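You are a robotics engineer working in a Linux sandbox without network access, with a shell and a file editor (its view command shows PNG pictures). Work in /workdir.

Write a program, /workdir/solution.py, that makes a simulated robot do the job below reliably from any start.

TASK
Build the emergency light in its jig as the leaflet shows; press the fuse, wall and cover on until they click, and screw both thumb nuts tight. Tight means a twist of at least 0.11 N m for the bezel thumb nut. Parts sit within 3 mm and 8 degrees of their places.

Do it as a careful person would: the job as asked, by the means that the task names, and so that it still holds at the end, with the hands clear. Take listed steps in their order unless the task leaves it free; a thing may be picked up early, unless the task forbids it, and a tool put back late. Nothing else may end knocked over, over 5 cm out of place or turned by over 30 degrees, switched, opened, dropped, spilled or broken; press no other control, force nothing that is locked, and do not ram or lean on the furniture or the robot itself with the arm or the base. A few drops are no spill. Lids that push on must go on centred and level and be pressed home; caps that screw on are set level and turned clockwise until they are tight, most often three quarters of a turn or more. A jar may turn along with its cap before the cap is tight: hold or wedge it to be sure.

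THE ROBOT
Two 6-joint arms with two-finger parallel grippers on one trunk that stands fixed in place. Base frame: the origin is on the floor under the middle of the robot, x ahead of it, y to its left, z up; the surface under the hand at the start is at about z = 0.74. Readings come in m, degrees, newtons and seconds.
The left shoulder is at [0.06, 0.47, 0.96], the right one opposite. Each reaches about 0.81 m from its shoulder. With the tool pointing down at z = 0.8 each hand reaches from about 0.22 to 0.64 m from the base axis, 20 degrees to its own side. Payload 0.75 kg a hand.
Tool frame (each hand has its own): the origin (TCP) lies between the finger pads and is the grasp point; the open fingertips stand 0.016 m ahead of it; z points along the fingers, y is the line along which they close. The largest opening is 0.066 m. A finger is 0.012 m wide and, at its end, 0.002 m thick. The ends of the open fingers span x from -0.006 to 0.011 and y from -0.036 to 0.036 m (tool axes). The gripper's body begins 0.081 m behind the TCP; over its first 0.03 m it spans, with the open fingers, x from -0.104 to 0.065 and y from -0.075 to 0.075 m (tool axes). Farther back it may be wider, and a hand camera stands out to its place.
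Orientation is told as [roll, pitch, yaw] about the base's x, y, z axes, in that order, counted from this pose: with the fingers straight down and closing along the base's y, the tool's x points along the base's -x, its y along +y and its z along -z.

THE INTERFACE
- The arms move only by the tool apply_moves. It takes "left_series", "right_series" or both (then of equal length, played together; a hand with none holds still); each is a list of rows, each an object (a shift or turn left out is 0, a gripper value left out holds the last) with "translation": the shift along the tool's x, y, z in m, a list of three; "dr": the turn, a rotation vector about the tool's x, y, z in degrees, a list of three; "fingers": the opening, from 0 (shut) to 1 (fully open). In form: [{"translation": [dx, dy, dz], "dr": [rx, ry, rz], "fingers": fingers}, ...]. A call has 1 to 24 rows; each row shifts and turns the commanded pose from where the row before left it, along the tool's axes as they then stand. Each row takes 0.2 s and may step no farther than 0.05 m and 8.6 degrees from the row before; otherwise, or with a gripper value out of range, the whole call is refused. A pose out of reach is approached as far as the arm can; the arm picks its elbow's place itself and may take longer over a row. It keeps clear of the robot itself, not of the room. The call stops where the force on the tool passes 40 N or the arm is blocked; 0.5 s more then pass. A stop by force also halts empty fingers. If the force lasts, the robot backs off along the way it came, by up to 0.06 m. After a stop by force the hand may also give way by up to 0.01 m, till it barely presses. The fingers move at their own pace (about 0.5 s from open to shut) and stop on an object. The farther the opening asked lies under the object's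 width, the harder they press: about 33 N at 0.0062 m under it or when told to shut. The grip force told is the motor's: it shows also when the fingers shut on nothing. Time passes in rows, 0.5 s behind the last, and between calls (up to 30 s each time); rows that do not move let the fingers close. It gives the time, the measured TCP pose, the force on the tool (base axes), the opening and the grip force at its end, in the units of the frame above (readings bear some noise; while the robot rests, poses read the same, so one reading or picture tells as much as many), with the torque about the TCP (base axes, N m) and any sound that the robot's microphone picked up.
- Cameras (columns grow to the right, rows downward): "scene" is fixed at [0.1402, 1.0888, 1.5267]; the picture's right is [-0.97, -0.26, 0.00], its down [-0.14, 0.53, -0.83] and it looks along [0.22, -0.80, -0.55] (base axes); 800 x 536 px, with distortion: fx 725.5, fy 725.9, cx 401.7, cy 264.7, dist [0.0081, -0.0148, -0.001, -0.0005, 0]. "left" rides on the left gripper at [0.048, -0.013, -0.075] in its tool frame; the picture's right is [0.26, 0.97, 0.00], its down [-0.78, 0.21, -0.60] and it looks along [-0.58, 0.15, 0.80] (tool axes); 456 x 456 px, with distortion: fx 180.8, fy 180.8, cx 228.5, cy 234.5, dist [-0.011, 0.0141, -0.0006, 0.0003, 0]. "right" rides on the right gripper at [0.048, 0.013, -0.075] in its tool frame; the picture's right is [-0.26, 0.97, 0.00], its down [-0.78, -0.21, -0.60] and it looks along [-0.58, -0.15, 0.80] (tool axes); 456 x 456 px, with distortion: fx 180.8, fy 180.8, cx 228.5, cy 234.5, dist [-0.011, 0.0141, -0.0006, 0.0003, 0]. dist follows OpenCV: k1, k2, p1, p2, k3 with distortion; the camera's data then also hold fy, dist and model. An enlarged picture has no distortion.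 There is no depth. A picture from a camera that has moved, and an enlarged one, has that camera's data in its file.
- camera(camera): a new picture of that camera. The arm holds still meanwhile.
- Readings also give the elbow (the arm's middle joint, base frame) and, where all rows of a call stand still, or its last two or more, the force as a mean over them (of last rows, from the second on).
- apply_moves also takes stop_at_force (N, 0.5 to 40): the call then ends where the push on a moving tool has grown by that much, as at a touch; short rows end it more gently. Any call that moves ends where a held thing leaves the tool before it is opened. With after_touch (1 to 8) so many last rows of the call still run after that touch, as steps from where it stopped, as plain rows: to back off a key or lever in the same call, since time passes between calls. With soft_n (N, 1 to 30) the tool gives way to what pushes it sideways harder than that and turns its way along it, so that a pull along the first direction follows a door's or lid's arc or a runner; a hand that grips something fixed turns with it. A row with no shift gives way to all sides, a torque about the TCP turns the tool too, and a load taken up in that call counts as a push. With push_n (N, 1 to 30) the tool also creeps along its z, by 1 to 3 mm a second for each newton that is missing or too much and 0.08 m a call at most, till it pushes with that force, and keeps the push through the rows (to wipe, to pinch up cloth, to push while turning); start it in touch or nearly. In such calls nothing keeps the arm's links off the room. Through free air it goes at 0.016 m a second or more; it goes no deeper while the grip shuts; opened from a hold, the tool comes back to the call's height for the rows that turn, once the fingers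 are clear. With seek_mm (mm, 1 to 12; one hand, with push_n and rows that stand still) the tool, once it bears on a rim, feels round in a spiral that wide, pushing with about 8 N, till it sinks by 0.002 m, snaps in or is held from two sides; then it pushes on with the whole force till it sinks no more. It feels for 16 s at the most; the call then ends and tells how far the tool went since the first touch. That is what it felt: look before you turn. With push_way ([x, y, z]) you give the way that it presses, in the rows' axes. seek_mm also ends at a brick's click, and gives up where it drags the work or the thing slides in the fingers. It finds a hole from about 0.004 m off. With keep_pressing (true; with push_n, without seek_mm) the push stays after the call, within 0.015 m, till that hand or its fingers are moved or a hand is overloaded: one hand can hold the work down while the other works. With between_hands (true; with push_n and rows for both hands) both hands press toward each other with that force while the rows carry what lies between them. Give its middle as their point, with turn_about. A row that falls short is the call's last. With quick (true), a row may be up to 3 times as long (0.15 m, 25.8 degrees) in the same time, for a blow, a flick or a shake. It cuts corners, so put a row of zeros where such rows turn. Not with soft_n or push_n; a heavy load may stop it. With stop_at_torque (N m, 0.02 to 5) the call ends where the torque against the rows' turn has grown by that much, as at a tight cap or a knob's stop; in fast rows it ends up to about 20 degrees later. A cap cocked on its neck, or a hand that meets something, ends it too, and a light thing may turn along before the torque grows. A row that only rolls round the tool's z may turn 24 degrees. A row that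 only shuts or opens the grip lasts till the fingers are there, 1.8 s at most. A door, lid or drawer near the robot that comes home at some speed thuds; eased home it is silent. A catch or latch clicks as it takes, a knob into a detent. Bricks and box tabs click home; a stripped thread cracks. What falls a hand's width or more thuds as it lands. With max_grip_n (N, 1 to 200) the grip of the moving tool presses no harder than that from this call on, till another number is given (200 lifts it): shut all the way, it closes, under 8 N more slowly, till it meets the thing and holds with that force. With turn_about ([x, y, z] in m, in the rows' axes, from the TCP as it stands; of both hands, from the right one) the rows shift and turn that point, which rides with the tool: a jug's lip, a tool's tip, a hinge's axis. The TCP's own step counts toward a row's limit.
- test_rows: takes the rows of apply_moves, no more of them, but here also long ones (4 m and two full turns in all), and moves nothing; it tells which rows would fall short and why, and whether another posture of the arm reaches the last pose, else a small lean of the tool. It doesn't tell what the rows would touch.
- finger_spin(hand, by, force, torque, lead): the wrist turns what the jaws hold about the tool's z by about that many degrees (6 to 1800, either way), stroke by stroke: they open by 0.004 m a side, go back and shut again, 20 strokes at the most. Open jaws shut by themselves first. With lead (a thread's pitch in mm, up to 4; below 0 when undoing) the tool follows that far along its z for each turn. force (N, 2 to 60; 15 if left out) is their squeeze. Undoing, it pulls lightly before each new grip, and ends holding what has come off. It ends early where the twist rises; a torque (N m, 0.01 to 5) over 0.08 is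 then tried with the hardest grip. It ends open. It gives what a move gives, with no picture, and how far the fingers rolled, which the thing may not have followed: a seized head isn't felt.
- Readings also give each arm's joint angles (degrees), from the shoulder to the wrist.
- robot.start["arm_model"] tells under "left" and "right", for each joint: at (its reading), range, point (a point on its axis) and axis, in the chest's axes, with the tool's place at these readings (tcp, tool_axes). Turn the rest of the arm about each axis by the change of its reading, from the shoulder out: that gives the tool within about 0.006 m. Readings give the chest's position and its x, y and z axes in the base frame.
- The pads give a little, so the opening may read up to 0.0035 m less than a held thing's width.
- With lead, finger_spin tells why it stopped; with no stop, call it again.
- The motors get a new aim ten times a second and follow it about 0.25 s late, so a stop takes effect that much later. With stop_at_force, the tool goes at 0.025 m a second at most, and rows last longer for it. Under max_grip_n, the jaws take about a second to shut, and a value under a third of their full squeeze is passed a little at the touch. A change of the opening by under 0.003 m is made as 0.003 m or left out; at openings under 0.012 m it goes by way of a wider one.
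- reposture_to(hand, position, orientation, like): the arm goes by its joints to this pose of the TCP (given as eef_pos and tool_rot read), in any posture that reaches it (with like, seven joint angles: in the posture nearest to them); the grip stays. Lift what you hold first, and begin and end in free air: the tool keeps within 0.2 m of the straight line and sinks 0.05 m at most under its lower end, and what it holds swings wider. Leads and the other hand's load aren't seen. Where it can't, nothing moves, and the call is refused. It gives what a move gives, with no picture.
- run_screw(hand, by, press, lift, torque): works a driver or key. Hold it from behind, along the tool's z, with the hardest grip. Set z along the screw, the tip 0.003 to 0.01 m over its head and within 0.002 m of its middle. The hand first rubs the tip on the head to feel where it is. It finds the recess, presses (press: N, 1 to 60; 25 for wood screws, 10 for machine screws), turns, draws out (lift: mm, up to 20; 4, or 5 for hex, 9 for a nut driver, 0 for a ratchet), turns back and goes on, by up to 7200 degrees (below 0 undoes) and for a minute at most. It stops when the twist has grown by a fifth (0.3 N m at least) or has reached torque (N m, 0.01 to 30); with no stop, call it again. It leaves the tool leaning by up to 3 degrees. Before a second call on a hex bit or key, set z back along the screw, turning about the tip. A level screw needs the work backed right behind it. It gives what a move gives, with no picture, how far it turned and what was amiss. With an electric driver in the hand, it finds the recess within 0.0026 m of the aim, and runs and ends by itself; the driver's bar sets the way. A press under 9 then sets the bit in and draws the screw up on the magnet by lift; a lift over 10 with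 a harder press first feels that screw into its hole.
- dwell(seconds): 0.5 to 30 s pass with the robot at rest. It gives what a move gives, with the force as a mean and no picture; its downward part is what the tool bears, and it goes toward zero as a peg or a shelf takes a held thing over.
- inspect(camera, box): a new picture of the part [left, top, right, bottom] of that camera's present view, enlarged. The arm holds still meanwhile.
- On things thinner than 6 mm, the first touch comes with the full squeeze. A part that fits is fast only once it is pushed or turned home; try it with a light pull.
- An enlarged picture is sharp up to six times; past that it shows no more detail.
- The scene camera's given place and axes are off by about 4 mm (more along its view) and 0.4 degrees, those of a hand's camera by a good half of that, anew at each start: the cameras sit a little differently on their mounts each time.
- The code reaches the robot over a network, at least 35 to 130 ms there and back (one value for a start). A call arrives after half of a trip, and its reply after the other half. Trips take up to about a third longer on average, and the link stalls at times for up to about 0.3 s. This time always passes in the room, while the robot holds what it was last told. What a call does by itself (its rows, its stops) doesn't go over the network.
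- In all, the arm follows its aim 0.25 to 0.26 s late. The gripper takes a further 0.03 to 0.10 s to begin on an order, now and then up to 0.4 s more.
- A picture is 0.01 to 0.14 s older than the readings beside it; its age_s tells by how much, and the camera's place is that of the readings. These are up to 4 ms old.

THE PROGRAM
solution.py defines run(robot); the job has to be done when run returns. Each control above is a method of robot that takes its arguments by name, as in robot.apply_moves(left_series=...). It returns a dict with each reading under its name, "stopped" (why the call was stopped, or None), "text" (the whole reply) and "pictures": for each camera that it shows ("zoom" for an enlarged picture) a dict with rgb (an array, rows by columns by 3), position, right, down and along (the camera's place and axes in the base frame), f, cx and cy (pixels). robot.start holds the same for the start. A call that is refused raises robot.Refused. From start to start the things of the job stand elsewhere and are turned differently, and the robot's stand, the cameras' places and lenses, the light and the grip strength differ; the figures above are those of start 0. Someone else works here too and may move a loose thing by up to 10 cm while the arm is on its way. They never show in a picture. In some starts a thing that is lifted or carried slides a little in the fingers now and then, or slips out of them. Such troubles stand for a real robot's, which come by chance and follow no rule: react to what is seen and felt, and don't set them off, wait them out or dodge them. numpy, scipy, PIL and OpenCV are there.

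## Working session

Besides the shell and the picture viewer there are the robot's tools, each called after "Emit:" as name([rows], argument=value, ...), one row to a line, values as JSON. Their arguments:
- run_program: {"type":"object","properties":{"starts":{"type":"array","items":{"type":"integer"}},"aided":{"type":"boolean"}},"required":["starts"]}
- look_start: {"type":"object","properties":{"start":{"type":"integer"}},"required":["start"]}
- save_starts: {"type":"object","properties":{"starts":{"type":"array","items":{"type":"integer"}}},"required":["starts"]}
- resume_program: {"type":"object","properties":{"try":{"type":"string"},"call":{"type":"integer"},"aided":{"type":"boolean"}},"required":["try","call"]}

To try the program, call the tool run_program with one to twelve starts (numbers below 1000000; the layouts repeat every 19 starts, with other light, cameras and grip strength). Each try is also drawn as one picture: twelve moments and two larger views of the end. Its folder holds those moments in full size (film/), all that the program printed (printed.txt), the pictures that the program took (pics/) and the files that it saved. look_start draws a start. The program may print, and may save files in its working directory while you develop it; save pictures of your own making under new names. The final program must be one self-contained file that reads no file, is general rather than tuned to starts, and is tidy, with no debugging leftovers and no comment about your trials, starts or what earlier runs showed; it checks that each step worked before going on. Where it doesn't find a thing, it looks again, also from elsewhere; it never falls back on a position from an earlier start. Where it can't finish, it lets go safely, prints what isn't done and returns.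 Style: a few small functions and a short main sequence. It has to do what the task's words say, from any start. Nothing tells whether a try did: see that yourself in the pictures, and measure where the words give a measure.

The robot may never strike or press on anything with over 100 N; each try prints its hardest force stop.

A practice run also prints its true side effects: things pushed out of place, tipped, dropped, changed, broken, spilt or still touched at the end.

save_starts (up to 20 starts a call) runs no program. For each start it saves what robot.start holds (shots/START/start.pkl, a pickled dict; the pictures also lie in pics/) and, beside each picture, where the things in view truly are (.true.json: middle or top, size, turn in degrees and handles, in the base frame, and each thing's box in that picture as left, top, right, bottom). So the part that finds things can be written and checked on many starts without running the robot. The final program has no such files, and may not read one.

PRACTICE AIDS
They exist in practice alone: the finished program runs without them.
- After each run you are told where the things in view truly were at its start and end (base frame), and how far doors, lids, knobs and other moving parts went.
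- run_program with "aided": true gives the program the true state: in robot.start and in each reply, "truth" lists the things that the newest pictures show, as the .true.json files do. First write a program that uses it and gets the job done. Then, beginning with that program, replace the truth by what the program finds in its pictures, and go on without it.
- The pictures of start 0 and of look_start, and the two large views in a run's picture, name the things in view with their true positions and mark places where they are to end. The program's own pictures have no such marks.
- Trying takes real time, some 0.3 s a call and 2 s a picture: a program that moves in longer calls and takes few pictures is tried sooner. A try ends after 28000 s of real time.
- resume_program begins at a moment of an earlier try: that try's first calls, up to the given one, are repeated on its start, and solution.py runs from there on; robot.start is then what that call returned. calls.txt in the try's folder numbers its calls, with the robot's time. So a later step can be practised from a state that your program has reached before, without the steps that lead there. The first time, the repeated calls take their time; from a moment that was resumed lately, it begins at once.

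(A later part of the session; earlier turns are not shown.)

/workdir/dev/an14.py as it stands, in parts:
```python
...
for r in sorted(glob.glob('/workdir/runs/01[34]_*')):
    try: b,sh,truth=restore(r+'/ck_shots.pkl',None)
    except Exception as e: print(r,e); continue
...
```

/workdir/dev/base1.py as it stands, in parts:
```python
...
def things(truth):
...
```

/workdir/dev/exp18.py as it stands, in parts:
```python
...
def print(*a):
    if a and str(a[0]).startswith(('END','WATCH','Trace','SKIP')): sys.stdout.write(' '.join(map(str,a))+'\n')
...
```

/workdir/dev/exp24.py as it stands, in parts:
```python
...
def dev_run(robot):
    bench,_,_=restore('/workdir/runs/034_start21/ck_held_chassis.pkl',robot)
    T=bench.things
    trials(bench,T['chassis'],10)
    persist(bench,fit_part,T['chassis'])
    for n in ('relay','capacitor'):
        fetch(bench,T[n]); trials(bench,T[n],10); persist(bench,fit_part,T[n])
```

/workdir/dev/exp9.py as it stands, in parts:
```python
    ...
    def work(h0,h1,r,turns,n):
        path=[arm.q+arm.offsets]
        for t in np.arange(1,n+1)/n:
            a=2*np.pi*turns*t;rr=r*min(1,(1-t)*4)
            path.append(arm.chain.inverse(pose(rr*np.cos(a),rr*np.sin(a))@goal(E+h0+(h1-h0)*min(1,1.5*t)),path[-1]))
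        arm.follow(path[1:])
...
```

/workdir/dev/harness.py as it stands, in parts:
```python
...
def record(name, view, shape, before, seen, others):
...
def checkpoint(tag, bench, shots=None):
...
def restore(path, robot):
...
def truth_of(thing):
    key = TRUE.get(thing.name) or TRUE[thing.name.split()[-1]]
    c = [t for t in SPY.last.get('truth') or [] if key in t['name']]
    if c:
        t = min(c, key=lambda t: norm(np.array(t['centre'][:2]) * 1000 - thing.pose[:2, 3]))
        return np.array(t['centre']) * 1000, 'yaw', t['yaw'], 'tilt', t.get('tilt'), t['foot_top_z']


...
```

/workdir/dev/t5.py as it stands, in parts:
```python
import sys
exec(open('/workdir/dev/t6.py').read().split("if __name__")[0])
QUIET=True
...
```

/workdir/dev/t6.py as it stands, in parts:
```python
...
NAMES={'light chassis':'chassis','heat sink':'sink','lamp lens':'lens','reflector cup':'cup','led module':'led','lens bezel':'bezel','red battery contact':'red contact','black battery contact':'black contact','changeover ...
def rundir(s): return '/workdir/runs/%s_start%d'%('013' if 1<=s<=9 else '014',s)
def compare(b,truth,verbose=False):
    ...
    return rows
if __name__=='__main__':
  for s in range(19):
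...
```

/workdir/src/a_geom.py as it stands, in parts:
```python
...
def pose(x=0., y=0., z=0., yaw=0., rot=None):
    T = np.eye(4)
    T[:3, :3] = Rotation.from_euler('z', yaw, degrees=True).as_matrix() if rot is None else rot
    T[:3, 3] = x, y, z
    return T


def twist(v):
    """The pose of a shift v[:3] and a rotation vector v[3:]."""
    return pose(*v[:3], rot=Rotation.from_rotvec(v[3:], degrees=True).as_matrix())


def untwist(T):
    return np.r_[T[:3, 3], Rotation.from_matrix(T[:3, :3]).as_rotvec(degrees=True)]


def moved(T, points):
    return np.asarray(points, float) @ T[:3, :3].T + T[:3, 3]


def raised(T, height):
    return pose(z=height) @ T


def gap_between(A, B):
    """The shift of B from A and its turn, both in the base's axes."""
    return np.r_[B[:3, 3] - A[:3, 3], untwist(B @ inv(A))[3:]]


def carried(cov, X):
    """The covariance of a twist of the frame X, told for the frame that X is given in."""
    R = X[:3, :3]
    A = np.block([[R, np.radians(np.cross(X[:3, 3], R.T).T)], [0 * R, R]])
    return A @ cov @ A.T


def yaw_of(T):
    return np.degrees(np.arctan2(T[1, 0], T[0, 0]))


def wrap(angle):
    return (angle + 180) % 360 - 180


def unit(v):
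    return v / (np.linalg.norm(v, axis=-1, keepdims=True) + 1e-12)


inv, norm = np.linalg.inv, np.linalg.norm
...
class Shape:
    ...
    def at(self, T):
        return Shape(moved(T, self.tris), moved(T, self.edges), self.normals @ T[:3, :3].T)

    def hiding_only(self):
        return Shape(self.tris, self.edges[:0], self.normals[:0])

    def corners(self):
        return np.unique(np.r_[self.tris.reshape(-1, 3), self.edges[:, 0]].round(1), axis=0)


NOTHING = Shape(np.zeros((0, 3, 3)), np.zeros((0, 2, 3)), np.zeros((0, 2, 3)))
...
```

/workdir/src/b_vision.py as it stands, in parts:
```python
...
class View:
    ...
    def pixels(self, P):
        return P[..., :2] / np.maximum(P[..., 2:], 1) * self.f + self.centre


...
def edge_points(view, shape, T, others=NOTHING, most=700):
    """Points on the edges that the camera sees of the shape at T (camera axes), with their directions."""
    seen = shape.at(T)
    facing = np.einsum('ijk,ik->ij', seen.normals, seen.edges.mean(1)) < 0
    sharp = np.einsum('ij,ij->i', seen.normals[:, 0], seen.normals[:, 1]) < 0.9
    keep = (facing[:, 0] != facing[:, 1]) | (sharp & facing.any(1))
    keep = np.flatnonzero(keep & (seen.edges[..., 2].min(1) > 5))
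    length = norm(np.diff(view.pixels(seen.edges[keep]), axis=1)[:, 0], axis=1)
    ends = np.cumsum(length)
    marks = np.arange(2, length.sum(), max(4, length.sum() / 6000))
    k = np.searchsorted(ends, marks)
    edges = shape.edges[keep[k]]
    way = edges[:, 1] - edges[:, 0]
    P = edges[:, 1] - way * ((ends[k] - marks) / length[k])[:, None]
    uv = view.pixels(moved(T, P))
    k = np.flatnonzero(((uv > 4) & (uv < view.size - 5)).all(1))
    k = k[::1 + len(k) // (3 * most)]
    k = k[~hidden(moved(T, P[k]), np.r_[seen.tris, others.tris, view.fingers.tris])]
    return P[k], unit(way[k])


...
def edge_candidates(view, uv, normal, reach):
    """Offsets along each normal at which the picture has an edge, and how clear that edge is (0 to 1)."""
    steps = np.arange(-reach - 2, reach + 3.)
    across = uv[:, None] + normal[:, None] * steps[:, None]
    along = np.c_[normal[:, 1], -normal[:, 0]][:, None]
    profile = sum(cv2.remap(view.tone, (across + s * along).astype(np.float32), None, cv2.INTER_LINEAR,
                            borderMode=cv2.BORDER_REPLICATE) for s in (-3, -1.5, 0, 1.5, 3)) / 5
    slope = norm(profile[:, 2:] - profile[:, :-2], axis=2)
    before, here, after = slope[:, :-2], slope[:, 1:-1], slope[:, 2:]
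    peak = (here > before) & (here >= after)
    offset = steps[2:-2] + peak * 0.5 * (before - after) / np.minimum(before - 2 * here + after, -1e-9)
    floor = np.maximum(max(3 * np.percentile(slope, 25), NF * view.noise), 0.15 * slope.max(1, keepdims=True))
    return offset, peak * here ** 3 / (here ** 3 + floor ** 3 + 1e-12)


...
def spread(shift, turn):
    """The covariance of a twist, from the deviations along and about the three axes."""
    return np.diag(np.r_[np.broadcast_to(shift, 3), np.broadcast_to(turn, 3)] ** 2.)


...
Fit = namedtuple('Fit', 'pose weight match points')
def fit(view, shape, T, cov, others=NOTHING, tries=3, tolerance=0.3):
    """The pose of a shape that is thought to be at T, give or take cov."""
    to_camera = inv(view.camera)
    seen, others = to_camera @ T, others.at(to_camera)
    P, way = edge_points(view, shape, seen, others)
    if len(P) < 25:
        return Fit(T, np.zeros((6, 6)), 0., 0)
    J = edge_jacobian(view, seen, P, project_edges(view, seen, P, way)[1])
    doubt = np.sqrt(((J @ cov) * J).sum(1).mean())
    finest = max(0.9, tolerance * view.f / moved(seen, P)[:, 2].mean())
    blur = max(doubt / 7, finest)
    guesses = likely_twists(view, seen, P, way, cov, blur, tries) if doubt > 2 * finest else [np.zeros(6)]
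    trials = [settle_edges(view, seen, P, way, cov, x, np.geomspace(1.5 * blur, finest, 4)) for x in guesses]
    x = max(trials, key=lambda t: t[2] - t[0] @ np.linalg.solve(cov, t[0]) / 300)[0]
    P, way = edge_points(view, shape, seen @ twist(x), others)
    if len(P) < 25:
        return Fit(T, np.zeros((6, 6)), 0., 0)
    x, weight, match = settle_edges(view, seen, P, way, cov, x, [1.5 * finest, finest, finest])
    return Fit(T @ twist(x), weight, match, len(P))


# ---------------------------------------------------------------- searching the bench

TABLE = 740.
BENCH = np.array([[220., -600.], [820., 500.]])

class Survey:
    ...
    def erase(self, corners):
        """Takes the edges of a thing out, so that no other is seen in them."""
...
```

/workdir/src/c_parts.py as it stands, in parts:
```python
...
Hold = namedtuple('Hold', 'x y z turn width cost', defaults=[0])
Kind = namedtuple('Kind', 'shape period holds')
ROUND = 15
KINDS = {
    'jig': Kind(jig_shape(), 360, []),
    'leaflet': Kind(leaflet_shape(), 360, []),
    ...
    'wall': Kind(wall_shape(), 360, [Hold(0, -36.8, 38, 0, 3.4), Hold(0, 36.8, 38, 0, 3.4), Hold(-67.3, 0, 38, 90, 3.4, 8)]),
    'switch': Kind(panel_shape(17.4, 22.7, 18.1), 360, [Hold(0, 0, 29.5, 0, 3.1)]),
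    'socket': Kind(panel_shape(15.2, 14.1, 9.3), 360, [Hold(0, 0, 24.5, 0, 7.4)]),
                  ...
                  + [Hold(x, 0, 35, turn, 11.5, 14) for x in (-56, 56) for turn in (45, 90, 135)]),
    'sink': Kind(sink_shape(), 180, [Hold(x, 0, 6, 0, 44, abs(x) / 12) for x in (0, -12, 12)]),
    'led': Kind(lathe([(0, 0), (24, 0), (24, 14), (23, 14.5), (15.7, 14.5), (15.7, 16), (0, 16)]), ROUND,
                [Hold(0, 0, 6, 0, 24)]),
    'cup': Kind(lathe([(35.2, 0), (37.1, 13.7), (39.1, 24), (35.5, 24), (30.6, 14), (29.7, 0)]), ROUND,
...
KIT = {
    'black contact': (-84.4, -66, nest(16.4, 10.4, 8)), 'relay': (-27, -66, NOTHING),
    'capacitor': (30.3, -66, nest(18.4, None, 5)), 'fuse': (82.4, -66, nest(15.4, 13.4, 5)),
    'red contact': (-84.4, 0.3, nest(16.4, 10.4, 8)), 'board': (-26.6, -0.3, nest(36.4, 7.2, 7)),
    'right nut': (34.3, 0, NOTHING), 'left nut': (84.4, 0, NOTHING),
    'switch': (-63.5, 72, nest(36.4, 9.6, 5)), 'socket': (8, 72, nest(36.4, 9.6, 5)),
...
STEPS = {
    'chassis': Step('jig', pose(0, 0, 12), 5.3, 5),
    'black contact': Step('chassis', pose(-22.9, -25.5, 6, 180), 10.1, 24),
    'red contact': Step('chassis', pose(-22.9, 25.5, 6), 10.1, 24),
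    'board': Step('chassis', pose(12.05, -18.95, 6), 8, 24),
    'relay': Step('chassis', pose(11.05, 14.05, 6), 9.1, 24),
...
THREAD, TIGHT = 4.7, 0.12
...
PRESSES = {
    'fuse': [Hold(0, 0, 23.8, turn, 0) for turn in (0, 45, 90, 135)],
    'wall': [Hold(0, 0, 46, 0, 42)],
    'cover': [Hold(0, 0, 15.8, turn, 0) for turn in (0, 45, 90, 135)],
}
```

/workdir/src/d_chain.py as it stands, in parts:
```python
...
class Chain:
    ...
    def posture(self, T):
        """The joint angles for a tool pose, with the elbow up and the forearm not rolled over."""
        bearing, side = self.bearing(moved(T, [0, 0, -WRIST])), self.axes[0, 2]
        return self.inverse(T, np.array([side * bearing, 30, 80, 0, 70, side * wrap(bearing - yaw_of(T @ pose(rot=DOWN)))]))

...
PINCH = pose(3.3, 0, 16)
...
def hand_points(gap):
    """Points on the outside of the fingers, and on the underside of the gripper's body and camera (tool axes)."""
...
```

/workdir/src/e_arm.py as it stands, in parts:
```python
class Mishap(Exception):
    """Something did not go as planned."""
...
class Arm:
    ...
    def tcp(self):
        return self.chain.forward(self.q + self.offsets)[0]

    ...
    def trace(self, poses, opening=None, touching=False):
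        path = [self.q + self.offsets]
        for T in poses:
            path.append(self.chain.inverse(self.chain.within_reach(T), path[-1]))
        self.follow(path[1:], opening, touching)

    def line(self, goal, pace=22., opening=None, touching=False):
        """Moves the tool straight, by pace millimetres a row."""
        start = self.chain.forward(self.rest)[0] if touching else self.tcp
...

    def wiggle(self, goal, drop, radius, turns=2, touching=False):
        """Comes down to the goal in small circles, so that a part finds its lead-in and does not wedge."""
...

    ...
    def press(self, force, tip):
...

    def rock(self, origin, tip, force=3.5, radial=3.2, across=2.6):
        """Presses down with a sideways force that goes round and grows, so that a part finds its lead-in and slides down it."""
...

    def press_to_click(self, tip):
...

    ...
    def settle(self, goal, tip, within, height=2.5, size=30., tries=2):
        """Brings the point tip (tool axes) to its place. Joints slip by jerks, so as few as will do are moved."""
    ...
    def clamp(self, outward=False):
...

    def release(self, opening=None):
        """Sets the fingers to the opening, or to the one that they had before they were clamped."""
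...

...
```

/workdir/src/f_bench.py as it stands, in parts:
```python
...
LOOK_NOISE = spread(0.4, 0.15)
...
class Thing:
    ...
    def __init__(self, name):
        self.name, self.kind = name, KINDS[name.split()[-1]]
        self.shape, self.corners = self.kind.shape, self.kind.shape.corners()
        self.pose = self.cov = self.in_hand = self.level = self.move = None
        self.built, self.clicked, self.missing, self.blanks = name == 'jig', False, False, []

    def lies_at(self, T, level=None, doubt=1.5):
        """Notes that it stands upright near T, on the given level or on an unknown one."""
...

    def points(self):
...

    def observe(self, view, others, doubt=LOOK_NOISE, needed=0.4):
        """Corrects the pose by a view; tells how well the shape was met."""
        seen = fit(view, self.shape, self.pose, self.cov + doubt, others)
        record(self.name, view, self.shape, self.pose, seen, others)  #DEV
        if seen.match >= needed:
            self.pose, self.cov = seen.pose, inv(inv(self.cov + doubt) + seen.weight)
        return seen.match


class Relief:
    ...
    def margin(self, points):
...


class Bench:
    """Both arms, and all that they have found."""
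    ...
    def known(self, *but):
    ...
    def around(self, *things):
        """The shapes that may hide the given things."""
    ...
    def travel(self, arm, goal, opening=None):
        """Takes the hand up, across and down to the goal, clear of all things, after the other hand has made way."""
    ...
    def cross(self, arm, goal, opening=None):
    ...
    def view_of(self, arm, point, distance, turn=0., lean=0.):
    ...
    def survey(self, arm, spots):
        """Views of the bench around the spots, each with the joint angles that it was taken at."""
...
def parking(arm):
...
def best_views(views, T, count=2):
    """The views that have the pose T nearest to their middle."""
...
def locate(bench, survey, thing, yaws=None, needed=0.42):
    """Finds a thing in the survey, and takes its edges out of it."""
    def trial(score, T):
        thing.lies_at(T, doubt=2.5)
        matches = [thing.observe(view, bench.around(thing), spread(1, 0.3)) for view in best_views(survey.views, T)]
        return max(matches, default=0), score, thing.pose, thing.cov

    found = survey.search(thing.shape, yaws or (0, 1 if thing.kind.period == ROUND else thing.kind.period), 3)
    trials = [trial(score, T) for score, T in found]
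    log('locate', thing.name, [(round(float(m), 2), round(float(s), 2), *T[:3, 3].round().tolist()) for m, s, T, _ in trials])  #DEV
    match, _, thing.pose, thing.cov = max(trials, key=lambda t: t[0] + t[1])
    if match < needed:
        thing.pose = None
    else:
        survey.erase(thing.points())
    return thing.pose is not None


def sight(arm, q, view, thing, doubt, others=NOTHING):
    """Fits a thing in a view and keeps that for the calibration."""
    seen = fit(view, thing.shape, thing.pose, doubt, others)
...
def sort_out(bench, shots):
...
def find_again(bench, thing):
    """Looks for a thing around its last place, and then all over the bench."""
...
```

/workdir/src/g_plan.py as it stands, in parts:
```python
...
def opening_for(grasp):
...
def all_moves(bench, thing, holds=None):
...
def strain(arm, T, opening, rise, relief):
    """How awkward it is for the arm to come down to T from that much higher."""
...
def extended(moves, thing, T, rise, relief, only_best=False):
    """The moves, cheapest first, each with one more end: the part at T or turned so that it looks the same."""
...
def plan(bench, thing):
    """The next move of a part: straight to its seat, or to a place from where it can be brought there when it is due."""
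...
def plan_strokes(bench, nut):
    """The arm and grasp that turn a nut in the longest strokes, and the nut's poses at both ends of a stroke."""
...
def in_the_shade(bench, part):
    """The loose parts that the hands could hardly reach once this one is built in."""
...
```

```bash
cd /workdir && cp -r src /tmp/src_before && python - <<'E'
import re
def sub(f,a,b,n=1):
    s=open(f).read(); assert s.count(a)>=1,(f,a); 
    if n==1: assert s.count(a)==1,(f,a,s.count(a))
    open(f,'w').write(s.replace(a,b))
B='src/b_vision.py'
sub(B,"max(3 * np.percentile(slope, 25), NF * view.noise)","3 * max(np.percentile(slope, 25), view.noise)")
sub(B,"""    keep = np.flatnonzero(keep & (seen.edges[..., 2].min(1) > 5))
    length = norm(np.diff(view.pixels(seen.edges[keep]), axis=1)[:, 0], axis=1)
""","""    drawn = view.pixels(seen.edges)
    keep = np.flatnonzero(keep & (seen.edges[..., 2].min(1) > 5) & ((drawn.max(1) > 0) & (drawn.min(1) < view.size)).all(1))
    length = norm(drawn[keep, 1] - drawn[keep, 0], axis=1)
""")
C='src/c_parts.py'
sub(C,"Hold(0, 0, 29.5, 0, 3.1)","Hold(0, 0, 30.2, 0, 3.1)")
sub(C,"[Hold(x, 0, 6, 0, 44, abs(x) / 12)","[Hold(x, 0, 6.5, 0, 44, abs(x) / 12)")
sub(C,"[Hold(0, 0, 6, 0, 24)]","[Hold(0, 0, 6.5, 0, 24)]")
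sub(C,"ROUND = 15\n","ROUND = 15\nFAINT = ('chassis', 'wall', 'cover', 'lens')\n")
F='src/f_bench.py'
sub(F,"""        self.built, self.clicked, self.missing, self.blanks = name == 'jig', False, False, []
""","""        self.built, self.clicked, self.missing, self.blanks, self.twists = name == 'jig', False, False, [], []
        self.clear = 0.4 if name in FAINT else 0.56
        self.nested = name in KIT and KIT[name][2] is not NOTHING
""")
sub(F,"""    def observe(self, view, others, doubt=LOOK_NOISE, needed=0.4):
        \"\"\"Corrects the pose by a view; tells how well the shape was met.\"\"\"
        seen = fit(view, self.shape, self.pose, self.cov + doubt, others)
        record(self.name, view, self.shape, self.pose, seen, others)  #DEV
        if seen.match >= needed:
            self.pose, self.cov = seen.pose, inv(inv(self.cov + doubt) + seen.weight)
        return seen.match
""","""    def observe(self, view, others, doubts=(LOOK_NOISE,), needed=None):
        \"\"\"Corrects the pose by a view, with the least of the doubts that will do; tells how well the shape was met.\"\"\"
        fits = [fit(view, self.shape, self.pose, self.cov + doubt, others) for doubt in doubts]
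        k = likeliest(fits)
        record(self.name, view, self.shape, self.pose, fits[k], others)  #DEV
        if fits[k].match >= (needed or self.clear):
            self.pose, self.cov = fits[k].pose, inv(inv(self.cov + doubts[k]) + fits[k].weight)
        return fits[k].match

    def lost(self, why):
        \"\"\"Notes that it has to be looked for anew.\"\"\"
        self.missing, self.built = True, False
        return Mishap(why.format(self.name))
""")
sub(B,"""    return Fit(T @ twist(x), weight, match, len(P))
""","""    return Fit(T @ twist(x), weight, match, len(P))


def likeliest(fits):
    \"\"\"Which of the fits to believe; a later one has to be clearly better.\"\"\"
    return int(np.argmax([seen.match - 0.04 * k for k, seen in enumerate(fits)]))
""")
sub(F,"""        matches = [thing.observe(view, bench.around(thing), spread(1, 0.3)) for view in best_views(survey.views, T)]
        return max(matches, default=0), score, thing.pose, thing.cov
""","""        matches = [thing.observe(view, bench.around(thing), [spread(1, 0.3)], needed) for view in best_views(survey.views, T)]
        return max(matches, default=0), score, thing.pose, thing.cov

    def rough_match(T):
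        return sum(fit(view, thing.shape, T, spread([1.5, 1.5, 1], [0.3, 0.3, 1]), bench.around(thing), tolerance=1).match
                   for view in best_views(survey.views, thing.pose, 3))
""")
sub(F,"""    if match < needed:
        thing.pose = None
    else:
        survey.erase(thing.points())
    return thing.pose is not None
""","""    if match < needed:
        thing.pose = None
        return False
    if thing.kind.period == 360 and not yaws:
        log('  flip', [round(float(rough_match(T)), 2) for T in (thing.pose, thing.pose @ pose(yaw=180))])  #DEV
        trial(0, max(thing.pose, thing.pose @ pose(yaw=180), key=rough_match))
    survey.erase(thing.points())
    return True
""")
E
cat > dev/t10.py <<'E'
import sys
exec(open('/workdir/dev/t6.py').read().split("if __name__")[0])
LINES=[]
def log(*a): LINES.append(' '.join(map(str,a)))
for r in sys.argv[1:]:
    d='/workdir/runs/034_start'+r if int(r)>18 else rundir(int(r))
    b,shots,truth=restore(d+'/ck_shots.pkl',None)
    LINES.clear()
    t=time.time();sort_out(b,shots);t=time.time()-t
    rows=compare(b,truth);med=np.median([r[1] for r in rows if r[1] is not None],0)
    ty={NAMES[n]:v['yaw'] for (n,c),v in truth.items() if n in NAMES}
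    flips=[k for k in ('chassis','wall','cover') if k in ty and b.things[k].pose is not None and abs(wrap(yaw_of(b.things[k].pose)-ty[k]))>10]
    s=''
    for l in LINES:
        if l.startswith('locate'):
            v=eval(l[l.index('['):]); v=sorted(v,key=lambda t:-t[0]-t[1]); s+=' %s %.2f/%.2f'%(l[7:l.index('[')].split()[-1][:3],v[0][0],max([t[0] for t in v[1:] if norm(np.subtract(t[2:4],v[0][2:4]))>10] or [0]))
        if l.startswith('  flip'): v=eval(l[7:]); s+='(%+.2f)'%(v[0]-v[1])
        if l.startswith('kit'): s+=' kit %.2f'%max([m for m,n in eval(l[4:l.index(')]')+2]) if n>200] or [0])
    print(r,round(t),s,'| missing',[t.name for t in b.things.values() if t.pose is None],'flips',flips,'bad',[(k,None if d is None else (d-med).round().tolist()) for k,d,c,y in rows if d is None or norm((d-med)[:2])>6],flush=True)
E
export OMP_NUM_THREADS=1 OPENBLAS_NUM_THREADS=1
(timeout 1500 python dev/t10.py 23 27 28 31 19 21 0 1 2 3 4 5 6 7 8 9 > /tmp/o1.txt 2>&1 &) ; (timeout 1500 python dev/t10.py 24 29 32 34 35 37 10 11 12 13 14 15 16 17 18 > /tmp/o2.txt 2>&1 &) ; sleep 150; cat /tmp/o1.txt /tmp/o2.txt
```

```text
23 52  cha 0.55/0.20(+0.94) wal 0.70/0.38(+0.47) cov 0.75/0.42(+0.29) kit 0.54 sin 0.78/0.27 bez 0.74/0.36 cup 0.64/0.52 cup 0.52/0.24 led 0.70/0.66 led 0.66/0.24 len 0.58/0.20 | missing [] flips [] bad []
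27 53  cha 0.46/0.24(+0.62) wal 0.71/0.29(+0.24) cov 0.68/0.51(+0.13) kit 0.54 sin 0.66/0.28 bez 0.81/0.27 cup 0.64/0.47 cup 0.47/0.20 led 0.68/0.62 led 0.62/0.34 len 0.50/0.24 | missing [] flips [] bad []
24 52  cha 0.60/0.23(+0.36) wal 0.72/0.38(+0.28) cov 0.78/0.38(+0.41) kit 0.64 sin 0.69/0.41 bez 0.75/0.38 cup 0.75/0.64 cup 0.64/0.29 led 0.73/0.71 led 0.71/0.29 len 0.79/0.25 | missing [] flips [] bad []
29 50  cha 0.58/0.27(+0.34) wal 0.71/0.25(+0.99) cov 0.88/0.50(+0.14) kit 0.59 sin 0.84/0.46 bez 0.76/0.47 cup 0.58/0.72 cup 0.72/0.29 led 0.73/0.75 led 0.75/0.27 len 0.78/0.35 | missing [] flips [] bad []
```

```bash
cd /workdir && cat > src/h_work.py <<'E'


# ---------------------------------------------------------------- looking at the work

FRAME = ('jig', 'chassis', 'wall', 'cover', 'sink', 'bezel')
FIRM_HOLD = spread([0.5, 0.25, 0.5], [0.7, 1, 0.7])
LOOSE_HOLD = spread([4.5, 0.5, 4], [2, 6, 2])
SLID_DOWN = spread([0, 0, 6], 0)


def look_at(bench, arm, thing, *doubts):
    """Looks whether a thing lies where it is thought to, give or take the doubts, and notes just where."""
    view = arm.look(thing.points(), 8 + 2 * max(doubts))
    return thing.observe(view, bench.around(thing), [LOOK_NOISE + spread([d, d, 0], [0, 0, d]) for d in doubts]) >= thing.clear


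def look_at_work(bench, arm, points, afresh=False):
    """A view of the points, by which the jig with all that is built in it is put right for this arm's posture."""
    view, jig = arm.look(points, 25 if afresh else 12), bench.things['jig']
    built = [thing for thing in bench.known() if thing.built]
    shape = sum(((t.shape if t.name in FRAME else t.shape.hiding_only()).at(inv(jig.pose) @ t.pose) for t in built), NOTHING)
    held = arm.held.shape.at(arm.tcp @ arm.held.in_hand) if arm.held else NOTHING
    guess = pose(*jig.pose[:2, 3], TABLE, yaw_of(jig.pose)) if afresh else jig.pose
    doubt = spread([2.5, 2.5, 1.2], [0.3, 0.3, 1]) if afresh else spread([0.7, 0.7, 0.5], [0.15, 0.15, 0.4])
    seen = fit(view, shape, guess, carried(doubt, inv(guess) @ pose(*np.mean(points, 0))), held)
    record('work', view, shape, guess, seen, held)  #DEV
    if seen.match > 0.3:
        bench.move_work(seen.pose)
    return view, seen.match > 0.3 and seen.points > 100


def look_at_held(bench, arm, view):
    """Corrects where the part sits in the fingers, be it where it was or slid a little."""
    thing = arm.held
    thing.pose, frame = arm.tcp @ thing.in_hand, inv(thing.in_hand) @ PINCH
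    covs = carried(FIRM_HOLD, frame), carried(FIRM_HOLD, frame) + SLID_DOWN, carried(LOOSE_HOLD, frame)
    fits = [fit(view, thing.shape, thing.pose, cov, bench.around(thing)) for cov in covs]
    seen = fits[likeliest(fits)]
    record('held ' + thing.name, view, thing.shape, thing.pose, seen, bench.around(thing))  #DEV
    log('   held', [round(float(f.match), 2) for f in fits])  #DEV
    if seen.match > 0.7 * thing.clear:
        thing.pose, thing.in_hand = seen.pose, inv(arm.tcp) @ seen.pose


def look_at_seated(bench, arm, thing):
    """Notes how a part sits that has just been let go; gives its shift and turn from the seat, or None if it is not seen."""
    thing.built = False
    view, _ = look_at_work(bench, arm, thing.points())
    seat, others = bench.seat(thing.name), bench.around(thing)
    turn = pose(yaw=round(yaw_of(inv(seat) @ thing.pose) / thing.kind.period) * thing.kind.period)
    fits = [fit(view, thing.shape, seat, spread([0.4, 0.4, 0.5], 0.7), others),
            fit(view, thing.shape, raised(seat, 3), spread([0.5, 0.5, 4], 1.5), others),
            fit(view, thing.shape, thing.pose @ inv(turn), spread(2.5, 3), others)]
    seen, thing.built = fits[likeliest(fits)], True
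    record('seated ' + thing.name, view, thing.shape, seat, seen, others)  #DEV
    log('   seated', [(round(float(f.match), 2), untwist(inv(seat) @ f.pose)) for f in fits])  #DEV
    log('   truth', truth_of(thing), truth_of(bench.things['chassis']))  #DEV
    if seen.match > thing.clear:
        off = untwist(inv(seat) @ seen.pose)
        thing.pose, thing.cov = seat if norm(off) < 1 else seen.pose, spread(0.5, 0.7)
        return off


# ---------------------------------------------------------------- picking up and putting down

def reach_for(bench, thing, move):
    """Brings the open fingers down on both sides of a part."""
    arm, grasp, tip = move.arm, move.grasp, PINCH[:3, 3]
    thing.pose = move.ends[0]
    depth = thing.corners[:, 2].max() - (grasp.tool @ PINCH)[2, 3]

    def hold(height=0.):
        return raised(thing.pose @ grasp.tool, height)

    bench.travel(arm, hold(depth + 40), 66)
    if not look_at(bench, arm, thing, 3, 9):
        thing.blanks.append(thing.points())
        raise thing.lost('the {} is not where it was')
    relief, openings = bench.relief(thing), [min(opening_for(grasp) + more, 66) for more in (10, 5, 0)]
    if norm(gap_between(move.ends[0], thing.pose)) > 10 and np.isinf(strain(arm, hold(), openings[-1], 20, relief)):
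        raise Mishap(f'the {thing.name} has been moved')
    opening = max(openings, key=lambda gap: min(relief.margin(moved(hold(), hand_points(gap)[0])), 4))
    for attempt in range(3):
        arm.line(hold(min(depth, 20) + 8), opening=opening, touching=attempt > 0)
        if not look_at(bench, arm, thing, attempt) and look_at(bench, arm, thing, 6):
            continue
        arm.settle(hold(min(depth, 20) + 6), tip, 1.2, 4)
        arm.line(hold(0.5), 10)
        log('   down', opening, gap_between(hold() @ PINCH, arm.tcp @ PINCH))  #DEV
        if (arm.tcp - hold())[2, 3] < 5:
            arm.settle(hold(), tip, 0.9, 1.2, tries=3)
            look_at(bench, arm, thing, 0)
            return
    raise thing.lost('the fingers do not get down beside the {}')


def pick(bench, thing, move):
    arm, grasp = move.arm, move.grasp
    reach_for(bench, thing, move)
    slip = untwist(inv(arm.tcp @ PINCH) @ thing.pose @ grasp.tool @ PINCH)
    arm.clamp()
    log('  gripped', thing.name, 'gap %.1f' % arm.gap, 'width', grasp.width, 'slip', slip, arm.reply[arm.side + '_grip_force'])  #DEV
    if not -4.5 < arm.gap - grasp.width < 2.5:
        raise thing.lost('the fingers missed the {}')
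    thing.in_hand = PINCH @ twist(slip * [1, 0, 1, 0, 1, 0]) @ inv(grasp.tool @ PINCH)
    arm.held, thing.move, thing.blanks = thing, move, []


def let_go(arm):
    thing = arm.held
    arm.press(0, PINCH[:3, 3])
    thing.pose, arm.held = arm.tcp @ thing.in_hand, None
    arm.release(opening_for(thing.move.grasp))
    arm.line(raised(arm.tcp, 35), 12, touching=True)


def set_down(bench, move):
    arm, thing, place = move.arm, move.arm.held, move.ends[1]
    bench.travel(arm, raised(place, 25) @ inv(thing.in_hand))
    look_at_held(bench, arm, arm.look(moved(arm.tcp @ thing.in_hand, thing.corners)))
    arm.line(raised(place, 9) @ inv(thing.in_hand))
    arm.settle(raised(place, 8) @ inv(thing.in_hand), thing.in_hand[:3, 3], 2, 5, 80)
    arm.line(raised(place, -6) @ inv(thing.in_hand), 4)
    let_go(arm)
    thing.lies_at(thing.pose)
    if not look_at(bench, arm, thing, 1, 6):
        raise thing.lost('the {} did not stay where it was put')


def insert(bench, move):
    """Brings the held part down into its seat; where it lands on a rim, it is rocked, and then lifted and aimed anew."""
    arm, thing = move.arm, move.arm.held
    step, size = STEPS[thing.name], max(thing.corners[:, 0].max(), 20)
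    turn = pose(yaw=yaw_of(inv(bench.seat(thing.name)) @ move.ends[1]))
    entered = step.entry - (1.3 if thing.name in PRESSES else 2.5)

    def goal(height):
        return raised(bench.seat(thing.name) @ turn, height) @ inv(thing.in_hand)

    def height():
        log('    at', gap_between(bench.seat(thing.name) @ turn, arm.tcp @ thing.in_hand), arm.reply[arm.side + '_ft_force'])  #DEV
        return (arm.tcp @ thing.in_hand - bench.seat(thing.name))[2, 3]

    def look(afresh=False):
        mouth = moved(raised(bench.seat(thing.name), step.entry), thing.corners * [1, 1, 0])
        view, seen = look_at_work(bench, arm, np.r_[moved(arm.tcp @ thing.in_hand, thing.corners), mouth], afresh)
        look_at_held(bench, arm, view)
        return seen

    bench.travel(arm, goal(step.drop + 22))
    if not look(afresh=True):
        bench.travel(arm, pose(-75) @ goal(step.drop + 40))
        if not look(afresh=True):
            find_work(bench, arm)
        bench.travel(arm, goal(step.drop + 22))
    if step.drop > step.entry + 5:
        arm.line(goal(step.drop + 6))
        arm.settle(goal(step.drop + 5), thing.in_hand[:3, 3], 1.2, 4, size)
    inward, clicks = pose(*0.7 * unit((arm.chain.shoulder - arm.tcp[:3, 3])[:2])), arm.clicks
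    for attempt in range(6):
        arm.line(goal(step.entry + 7), 10, touching=attempt > 0)
        look()
        arm.settle(goal(step.entry + 4), thing.in_hand[:3, 3], 1.1, 3, size, 1)
        arm.wiggle(inward @ goal(step.entry - 6), 8, 1.3 + 0.15 * attempt)
        if entered < height() < step.entry + 3:
            log('    ROCK')  #DEV
            arm.rock(goal(height()), thing.in_hand[:3, 3])
        if height() < entered:
            break
    else:
        if not thing.nested:
            thing.move = move._replace(ends=move.ends[::-1])
        raise Mishap(f'the {thing.name} does not go in')
    with suppress(Mishap):
        if height() > 1:
            arm.wiggle(goal(-4), step.entry - 1, 0.5, 1 + (step.entry > 12), touching=True)
        if height() > 2 and thing.name not in PRESSES:
            log('    ROCK2')  #DEV
            arm.rock(goal(height()), thing.in_hand[:3, 3])
        for force in (5, 8):
            if height() > 1.5 and 'nut' not in thing.name:
                arm.press(force, PINCH[:3, 3])
        if thing.name == 'fuse' and arm.clicks == clicks:
            arm.press_to_click(PINCH[:3, 3])
    log('  INSERT', thing.name, height(), 'attempt', attempt)  #DEV
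    thing.built, thing.clicked = True, arm.clicks > clicks
    let_go(arm)


def press_home(bench, thing):
    """Presses on the middle of a part, harder and harder, until it clicks."""
    move = extended(all_moves(bench, thing, PRESSES[thing.name]), thing, thing.pose, 20, bench.relief(thing), True)[0]
    if move.arm is None:
        raise Mishap(f'no arm can press the {thing.name}')
    arm, tip, spot, gap = move.arm, PINCH[:3, 3], inv(thing.pose) @ move.ends[0] @ move.grasp.tool, move.grasp.width
    bench.travel(arm, raised(thing.pose @ spot, 25), gap)
    look_at_work(bench, arm, thing.points(), afresh=True)
    arm.line(raised(thing.pose @ spot, 10))
    arm.settle(raised(thing.pose @ spot, 9), tip, 1.2, 3)
    arm.line(raised(thing.pose @ spot, 0 if gap else -4), 4)
    clicks = arm.clicks
    if gap:
        arm.clamp(outward=True)
        log('    spread', arm.gap, gap_between(thing.pose @ spot @ PINCH, arm.tcp @ PINCH))  #DEV
    arm.press_to_click(tip)
    thing.clicked |= arm.clicks > clicks
    arm.press(0, tip)
    arm.release()
    arm.line(raised(arm.tcp, 30), 12, touching=True)
    return arm


def screw_down(bench, nut):
    """Turns a nut in strokes about its stud, until it is down and the twist has grown by more than makes it tight."""
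    move = plan_strokes(bench, nut)
    arm, first, sweep = move.arm, yaw_of(move.ends[0]), yaw_of(inv(move.ends[1]) @ move.ends[0])
    yaws, lead = np.linspace(first, first - sweep, 1 + int(sweep / 7.5)), np.zeros(3)

    def hold(yaw, height=0.):
        return pose(*(nut.pose[:3, 3] + lead + (0, 0, height)), yaw) @ move.grasp.tool

    def height():
        view, _ = look_at_work(bench, arm, nut.points())
        nut.observe(view, bench.around(nut), [spread(0.6, 0.15)])
        return (nut.pose - bench.seat(nut.name))[2, 3]

    nut.lies_at(nut.pose)
    reach_for(bench, nut, move)
    now = height()
    down = max(now, 0) - THREAD / 2
    for stroke in range(int(9 * 360 / sweep)):
        miss = gap_between(hold(first) @ PINCH, arm.tcp @ PINCH)[:3] + lead
        if stroke:
            arm.clamp()
            if arm.gap < move.grasp.width - 6:
                raise nut.lost('the {} is not on its stud')
        arm.trace([hold(yaw, -1.5) for yaw in yaws[1:]], touching=True)
        nut.twists.append(arm.reply[arm.side + '_moment'][2])
        force = arm.reply[arm.side + '_grip_force'], arm.gap  #DEV
        arm.release(opening_for(move.grasp))
        lead -= 0.5 * miss
        arm.trace([hold(yaw) for yaw in yaws[-2::-1]], touching=True)
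        if stroke % 2:
            now = height()
        log('  stroke', stroke, 'twist', nut.twists[-1], 'left %.1f' % (now + THREAD), 'miss', miss, force)  #DEV
        if now < down and min(nut.twists[-3:]) > np.median(nut.twists[:9]) + TIGHT:
            return arm.line(raised(arm.tcp, 35), 12, touching=True)
    raise Mishap(f'the {nut.name} does not get tight')
E
cat > src/i_main.py <<'E'


# ---------------------------------------------------------------- the job

def move_nearer(bench, thing, move):
    pick(bench, thing, move)
    set_down(bench, move)


def at_seat(bench, thing, move):
    return norm((move.ends[1] - bench.seat(thing.name))[:3, 3]) < 15


def fetch(bench, thing):
    """Gets a part into the hand that can seat it, after the parts that it would put out of reach have been moved."""
    for lost in [t for t in bench.things.values() if t.missing or (t is thing and t.pose is None)]:
        find_again(bench, lost)
    for other in in_the_shade(bench, thing.name):
        move_nearer(bench, other, plan(bench, other))
    for _ in range(3):
        move = plan(bench, thing)
        if at_seat(bench, thing, move):
            return pick(bench, thing, move)
        move_nearer(bench, thing, move)
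    raise Mishap(f'the {thing.name} cannot be brought within reach')


def in_place(off):
    return off is not None and norm(off[:3]) < 2.4 and norm(off[3:]) < 5.5


def check_seat(bench, thing):
    """Sees that a part sits in its place, if need be from both arms, and presses it home if it is one that clicks."""
    off = look_at_seated(bench, thing.move.arm, thing)
    for _ in range(3):
        if thing.name in PRESSES and off is not None and off[2] > (1.6 if thing.clicked else -1):
            off = look_at_seated(bench, press_home(bench, thing), thing)
    for arm in sorted(bench.arms, key=lambda arm: arm is not thing.move.arm):
        if not in_place(off):
            bench.view_of(arm, thing.points().mean(0), 150)
            look_at_work(bench, arm, thing.points(), afresh=True)
            off = look_at_seated(bench, arm, thing)
    log('RESULT', thing.name, off, thing.clicked)  #DEV
    if thing.clicked and thing.name in PRESSES:
        return
    if off is None:
        raise thing.lost('the {} is not to be seen in its place')
    if not in_place(off):
        thing.built = False
        raise Mishap(f'the {thing.name} does not sit in its place')


def fit_part(bench, thing):
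    """Takes a part from wherever it is, in a hand or on the bench, to its seat."""
    for arm in bench.arms:
        if arm.held and not (arm.held is thing and at_seat(bench, thing, thing.move)):
            set_down(bench, arm.held.move)
    if not thing.built:
        if all(arm.held is None for arm in bench.arms):
            fetch(bench, thing)
        checkpoint('held ' + thing.name, bench)  #DEV
        insert(bench, thing.move)
    check_seat(bench, thing)


def tighten(bench, nut):
    if not nut.built:
        fit_part(bench, nut)
    screw_down(bench, nut)


def back_off(bench):
    """After a mishap: notes what has been dropped, frees the empty fingers and lifts the hands."""
    for arm in bench.arms:
        thing = arm.held
        if thing and arm.gap < thing.move.grasp.width / 3:
            thing.pose, arm.held = arm.tcp @ thing.in_hand, None
            print(thing.lost('the {} has slipped out of the fingers'))
            log('DROPPED', thing.name, thing.pose[:3, 3])  #DEV
        with suppress(Mishap):
            if not arm.held:
                arm.release()
            if arm.tcp[2, 3] < 950:
                arm.line(raised(arm.tcp, 40), 12, touching=True)


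def persist(bench, step, *things):
    """Tries a step again and again; tells whether it came off."""
    for _ in range(TRIES):
        try:
            step(bench, *things)
            return True
        except Mishap as trouble:
            print(trouble)
            log('MISHAP', trouble)  #DEV
            back_off(bench)
    return False


def clear_away(bench):
    """Puts back what a hand still holds, and takes both hands off the work."""
    for arm in bench.arms:
        if arm.held:
            set_down(bench, arm.held.move._replace(ends=[arm.held.came_from] * 2))
    for arm in bench.arms:
        bench.cross(arm, parking(arm))


def run(robot):
    bench = Bench(robot)
    steps = [('find the jig', learn_arms), ('find the parts', take_stock)]
    steps += [(f'fit the {name}', fit_part, bench.things[name]) for name in STEPS]
    steps += [(f'tighten the {name}', tighten, bench.things[name]) for name in ('left nut', 'right nut')]
    while steps and persist(bench, *steps[0][1:]):
        steps.pop(0)
    persist(bench, clear_away)
    print('Not done: ' + ', '.join(step[0] for step in steps) if steps else 'The light is built.')
E
cat /tmp/o1.txt /tmp/o2.txt
```

```text
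23 52  cha 0.55/0.20(+0.94) wal 0.70/0.38(+0.47) cov 0.75/0.42(+0.29) kit 0.54 sin 0.78/0.27 bez 0.74/0.36 cup 0.64/0.52 cup 0.52/0.24 led 0.70/0.66 led 0.66/0.24 len 0.58/0.20 | missing [] flips [] bad []
27 53  cha 0.46/0.24(+0.62) wal 0.71/0.29(+0.24) cov 0.68/0.51(+0.13) kit 0.54 sin 0.66/0.28 bez 0.81/0.27 cup 0.64/0.47 cup 0.47/0.20 led 0.68/0.62 led 0.62/0.34 len 0.50/0.24 | missing [] flips [] bad []
28 59  cha 0.59/0.25(+0.95) wal 0.80/0.47(+0.78) cov 0.78/0.32(+0.46) kit 0.50 sin 0.61/0.30 bez 0.75/0.37 cup 0.80/0.74 cup 0.74/0.24 led 0.70/0.70 led 0.70/0.27 len 0.75/0.25 | missing [] flips [] bad [('led', [6.0, -2.0, -3.0])]
24 52  cha 0.60/0.23(+0.36) wal 0.72/0.38(+0.28) cov 0.78/0.38(+0.41) kit 0.64 sin 0.69/0.41 bez 0.75/0.38 cup 0.75/0.64 cup 0.64/0.29 led 0.73/0.71 led 0.71/0.29 len 0.79/0.25 | missing [] flips [] bad []
29 50  cha 0.58/0.27(+0.34) wal 0.71/0.25(+0.99) cov 0.88/0.50(+0.14) kit 0.59 sin 0.84/0.46 bez 0.76/0.47 cup 0.58/0.72 cup 0.72/0.29 led 0.73/0.75 led 0.75/0.27 len 0.78/0.35 | missing [] flips [] bad []
32 55  cha 0.56/0.27(+0.56) wal 0.72/0.40(+0.69) cov 0.73/0.38(+0.58) kit 0.59 sin 0.93/0.46 bez 0.75/0.23 cup 0.57/0.59 cup 0.59/0.20 led 0.66/0.69 led 0.69/0.35 len 0.47/0.26 | missing [] flips [] bad []
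34 55  cha 0.52/0.28(+0.74) wal 0.73/0.36(+0.58) cov 0.55/0.25(-0.45) kit 0.71 sin 0.76/0.35 bez 0.93/0.35 cup 0.55/0.47 cup 0.47/0.22 led 0.70/0.71 led 0.71/0.27 len 0.62/0.25 | missing [] flips [] bad [('chassis', [6.0, 2.0, 0.0]), ('wall', [6.0, 0.0, -0.0])]
```

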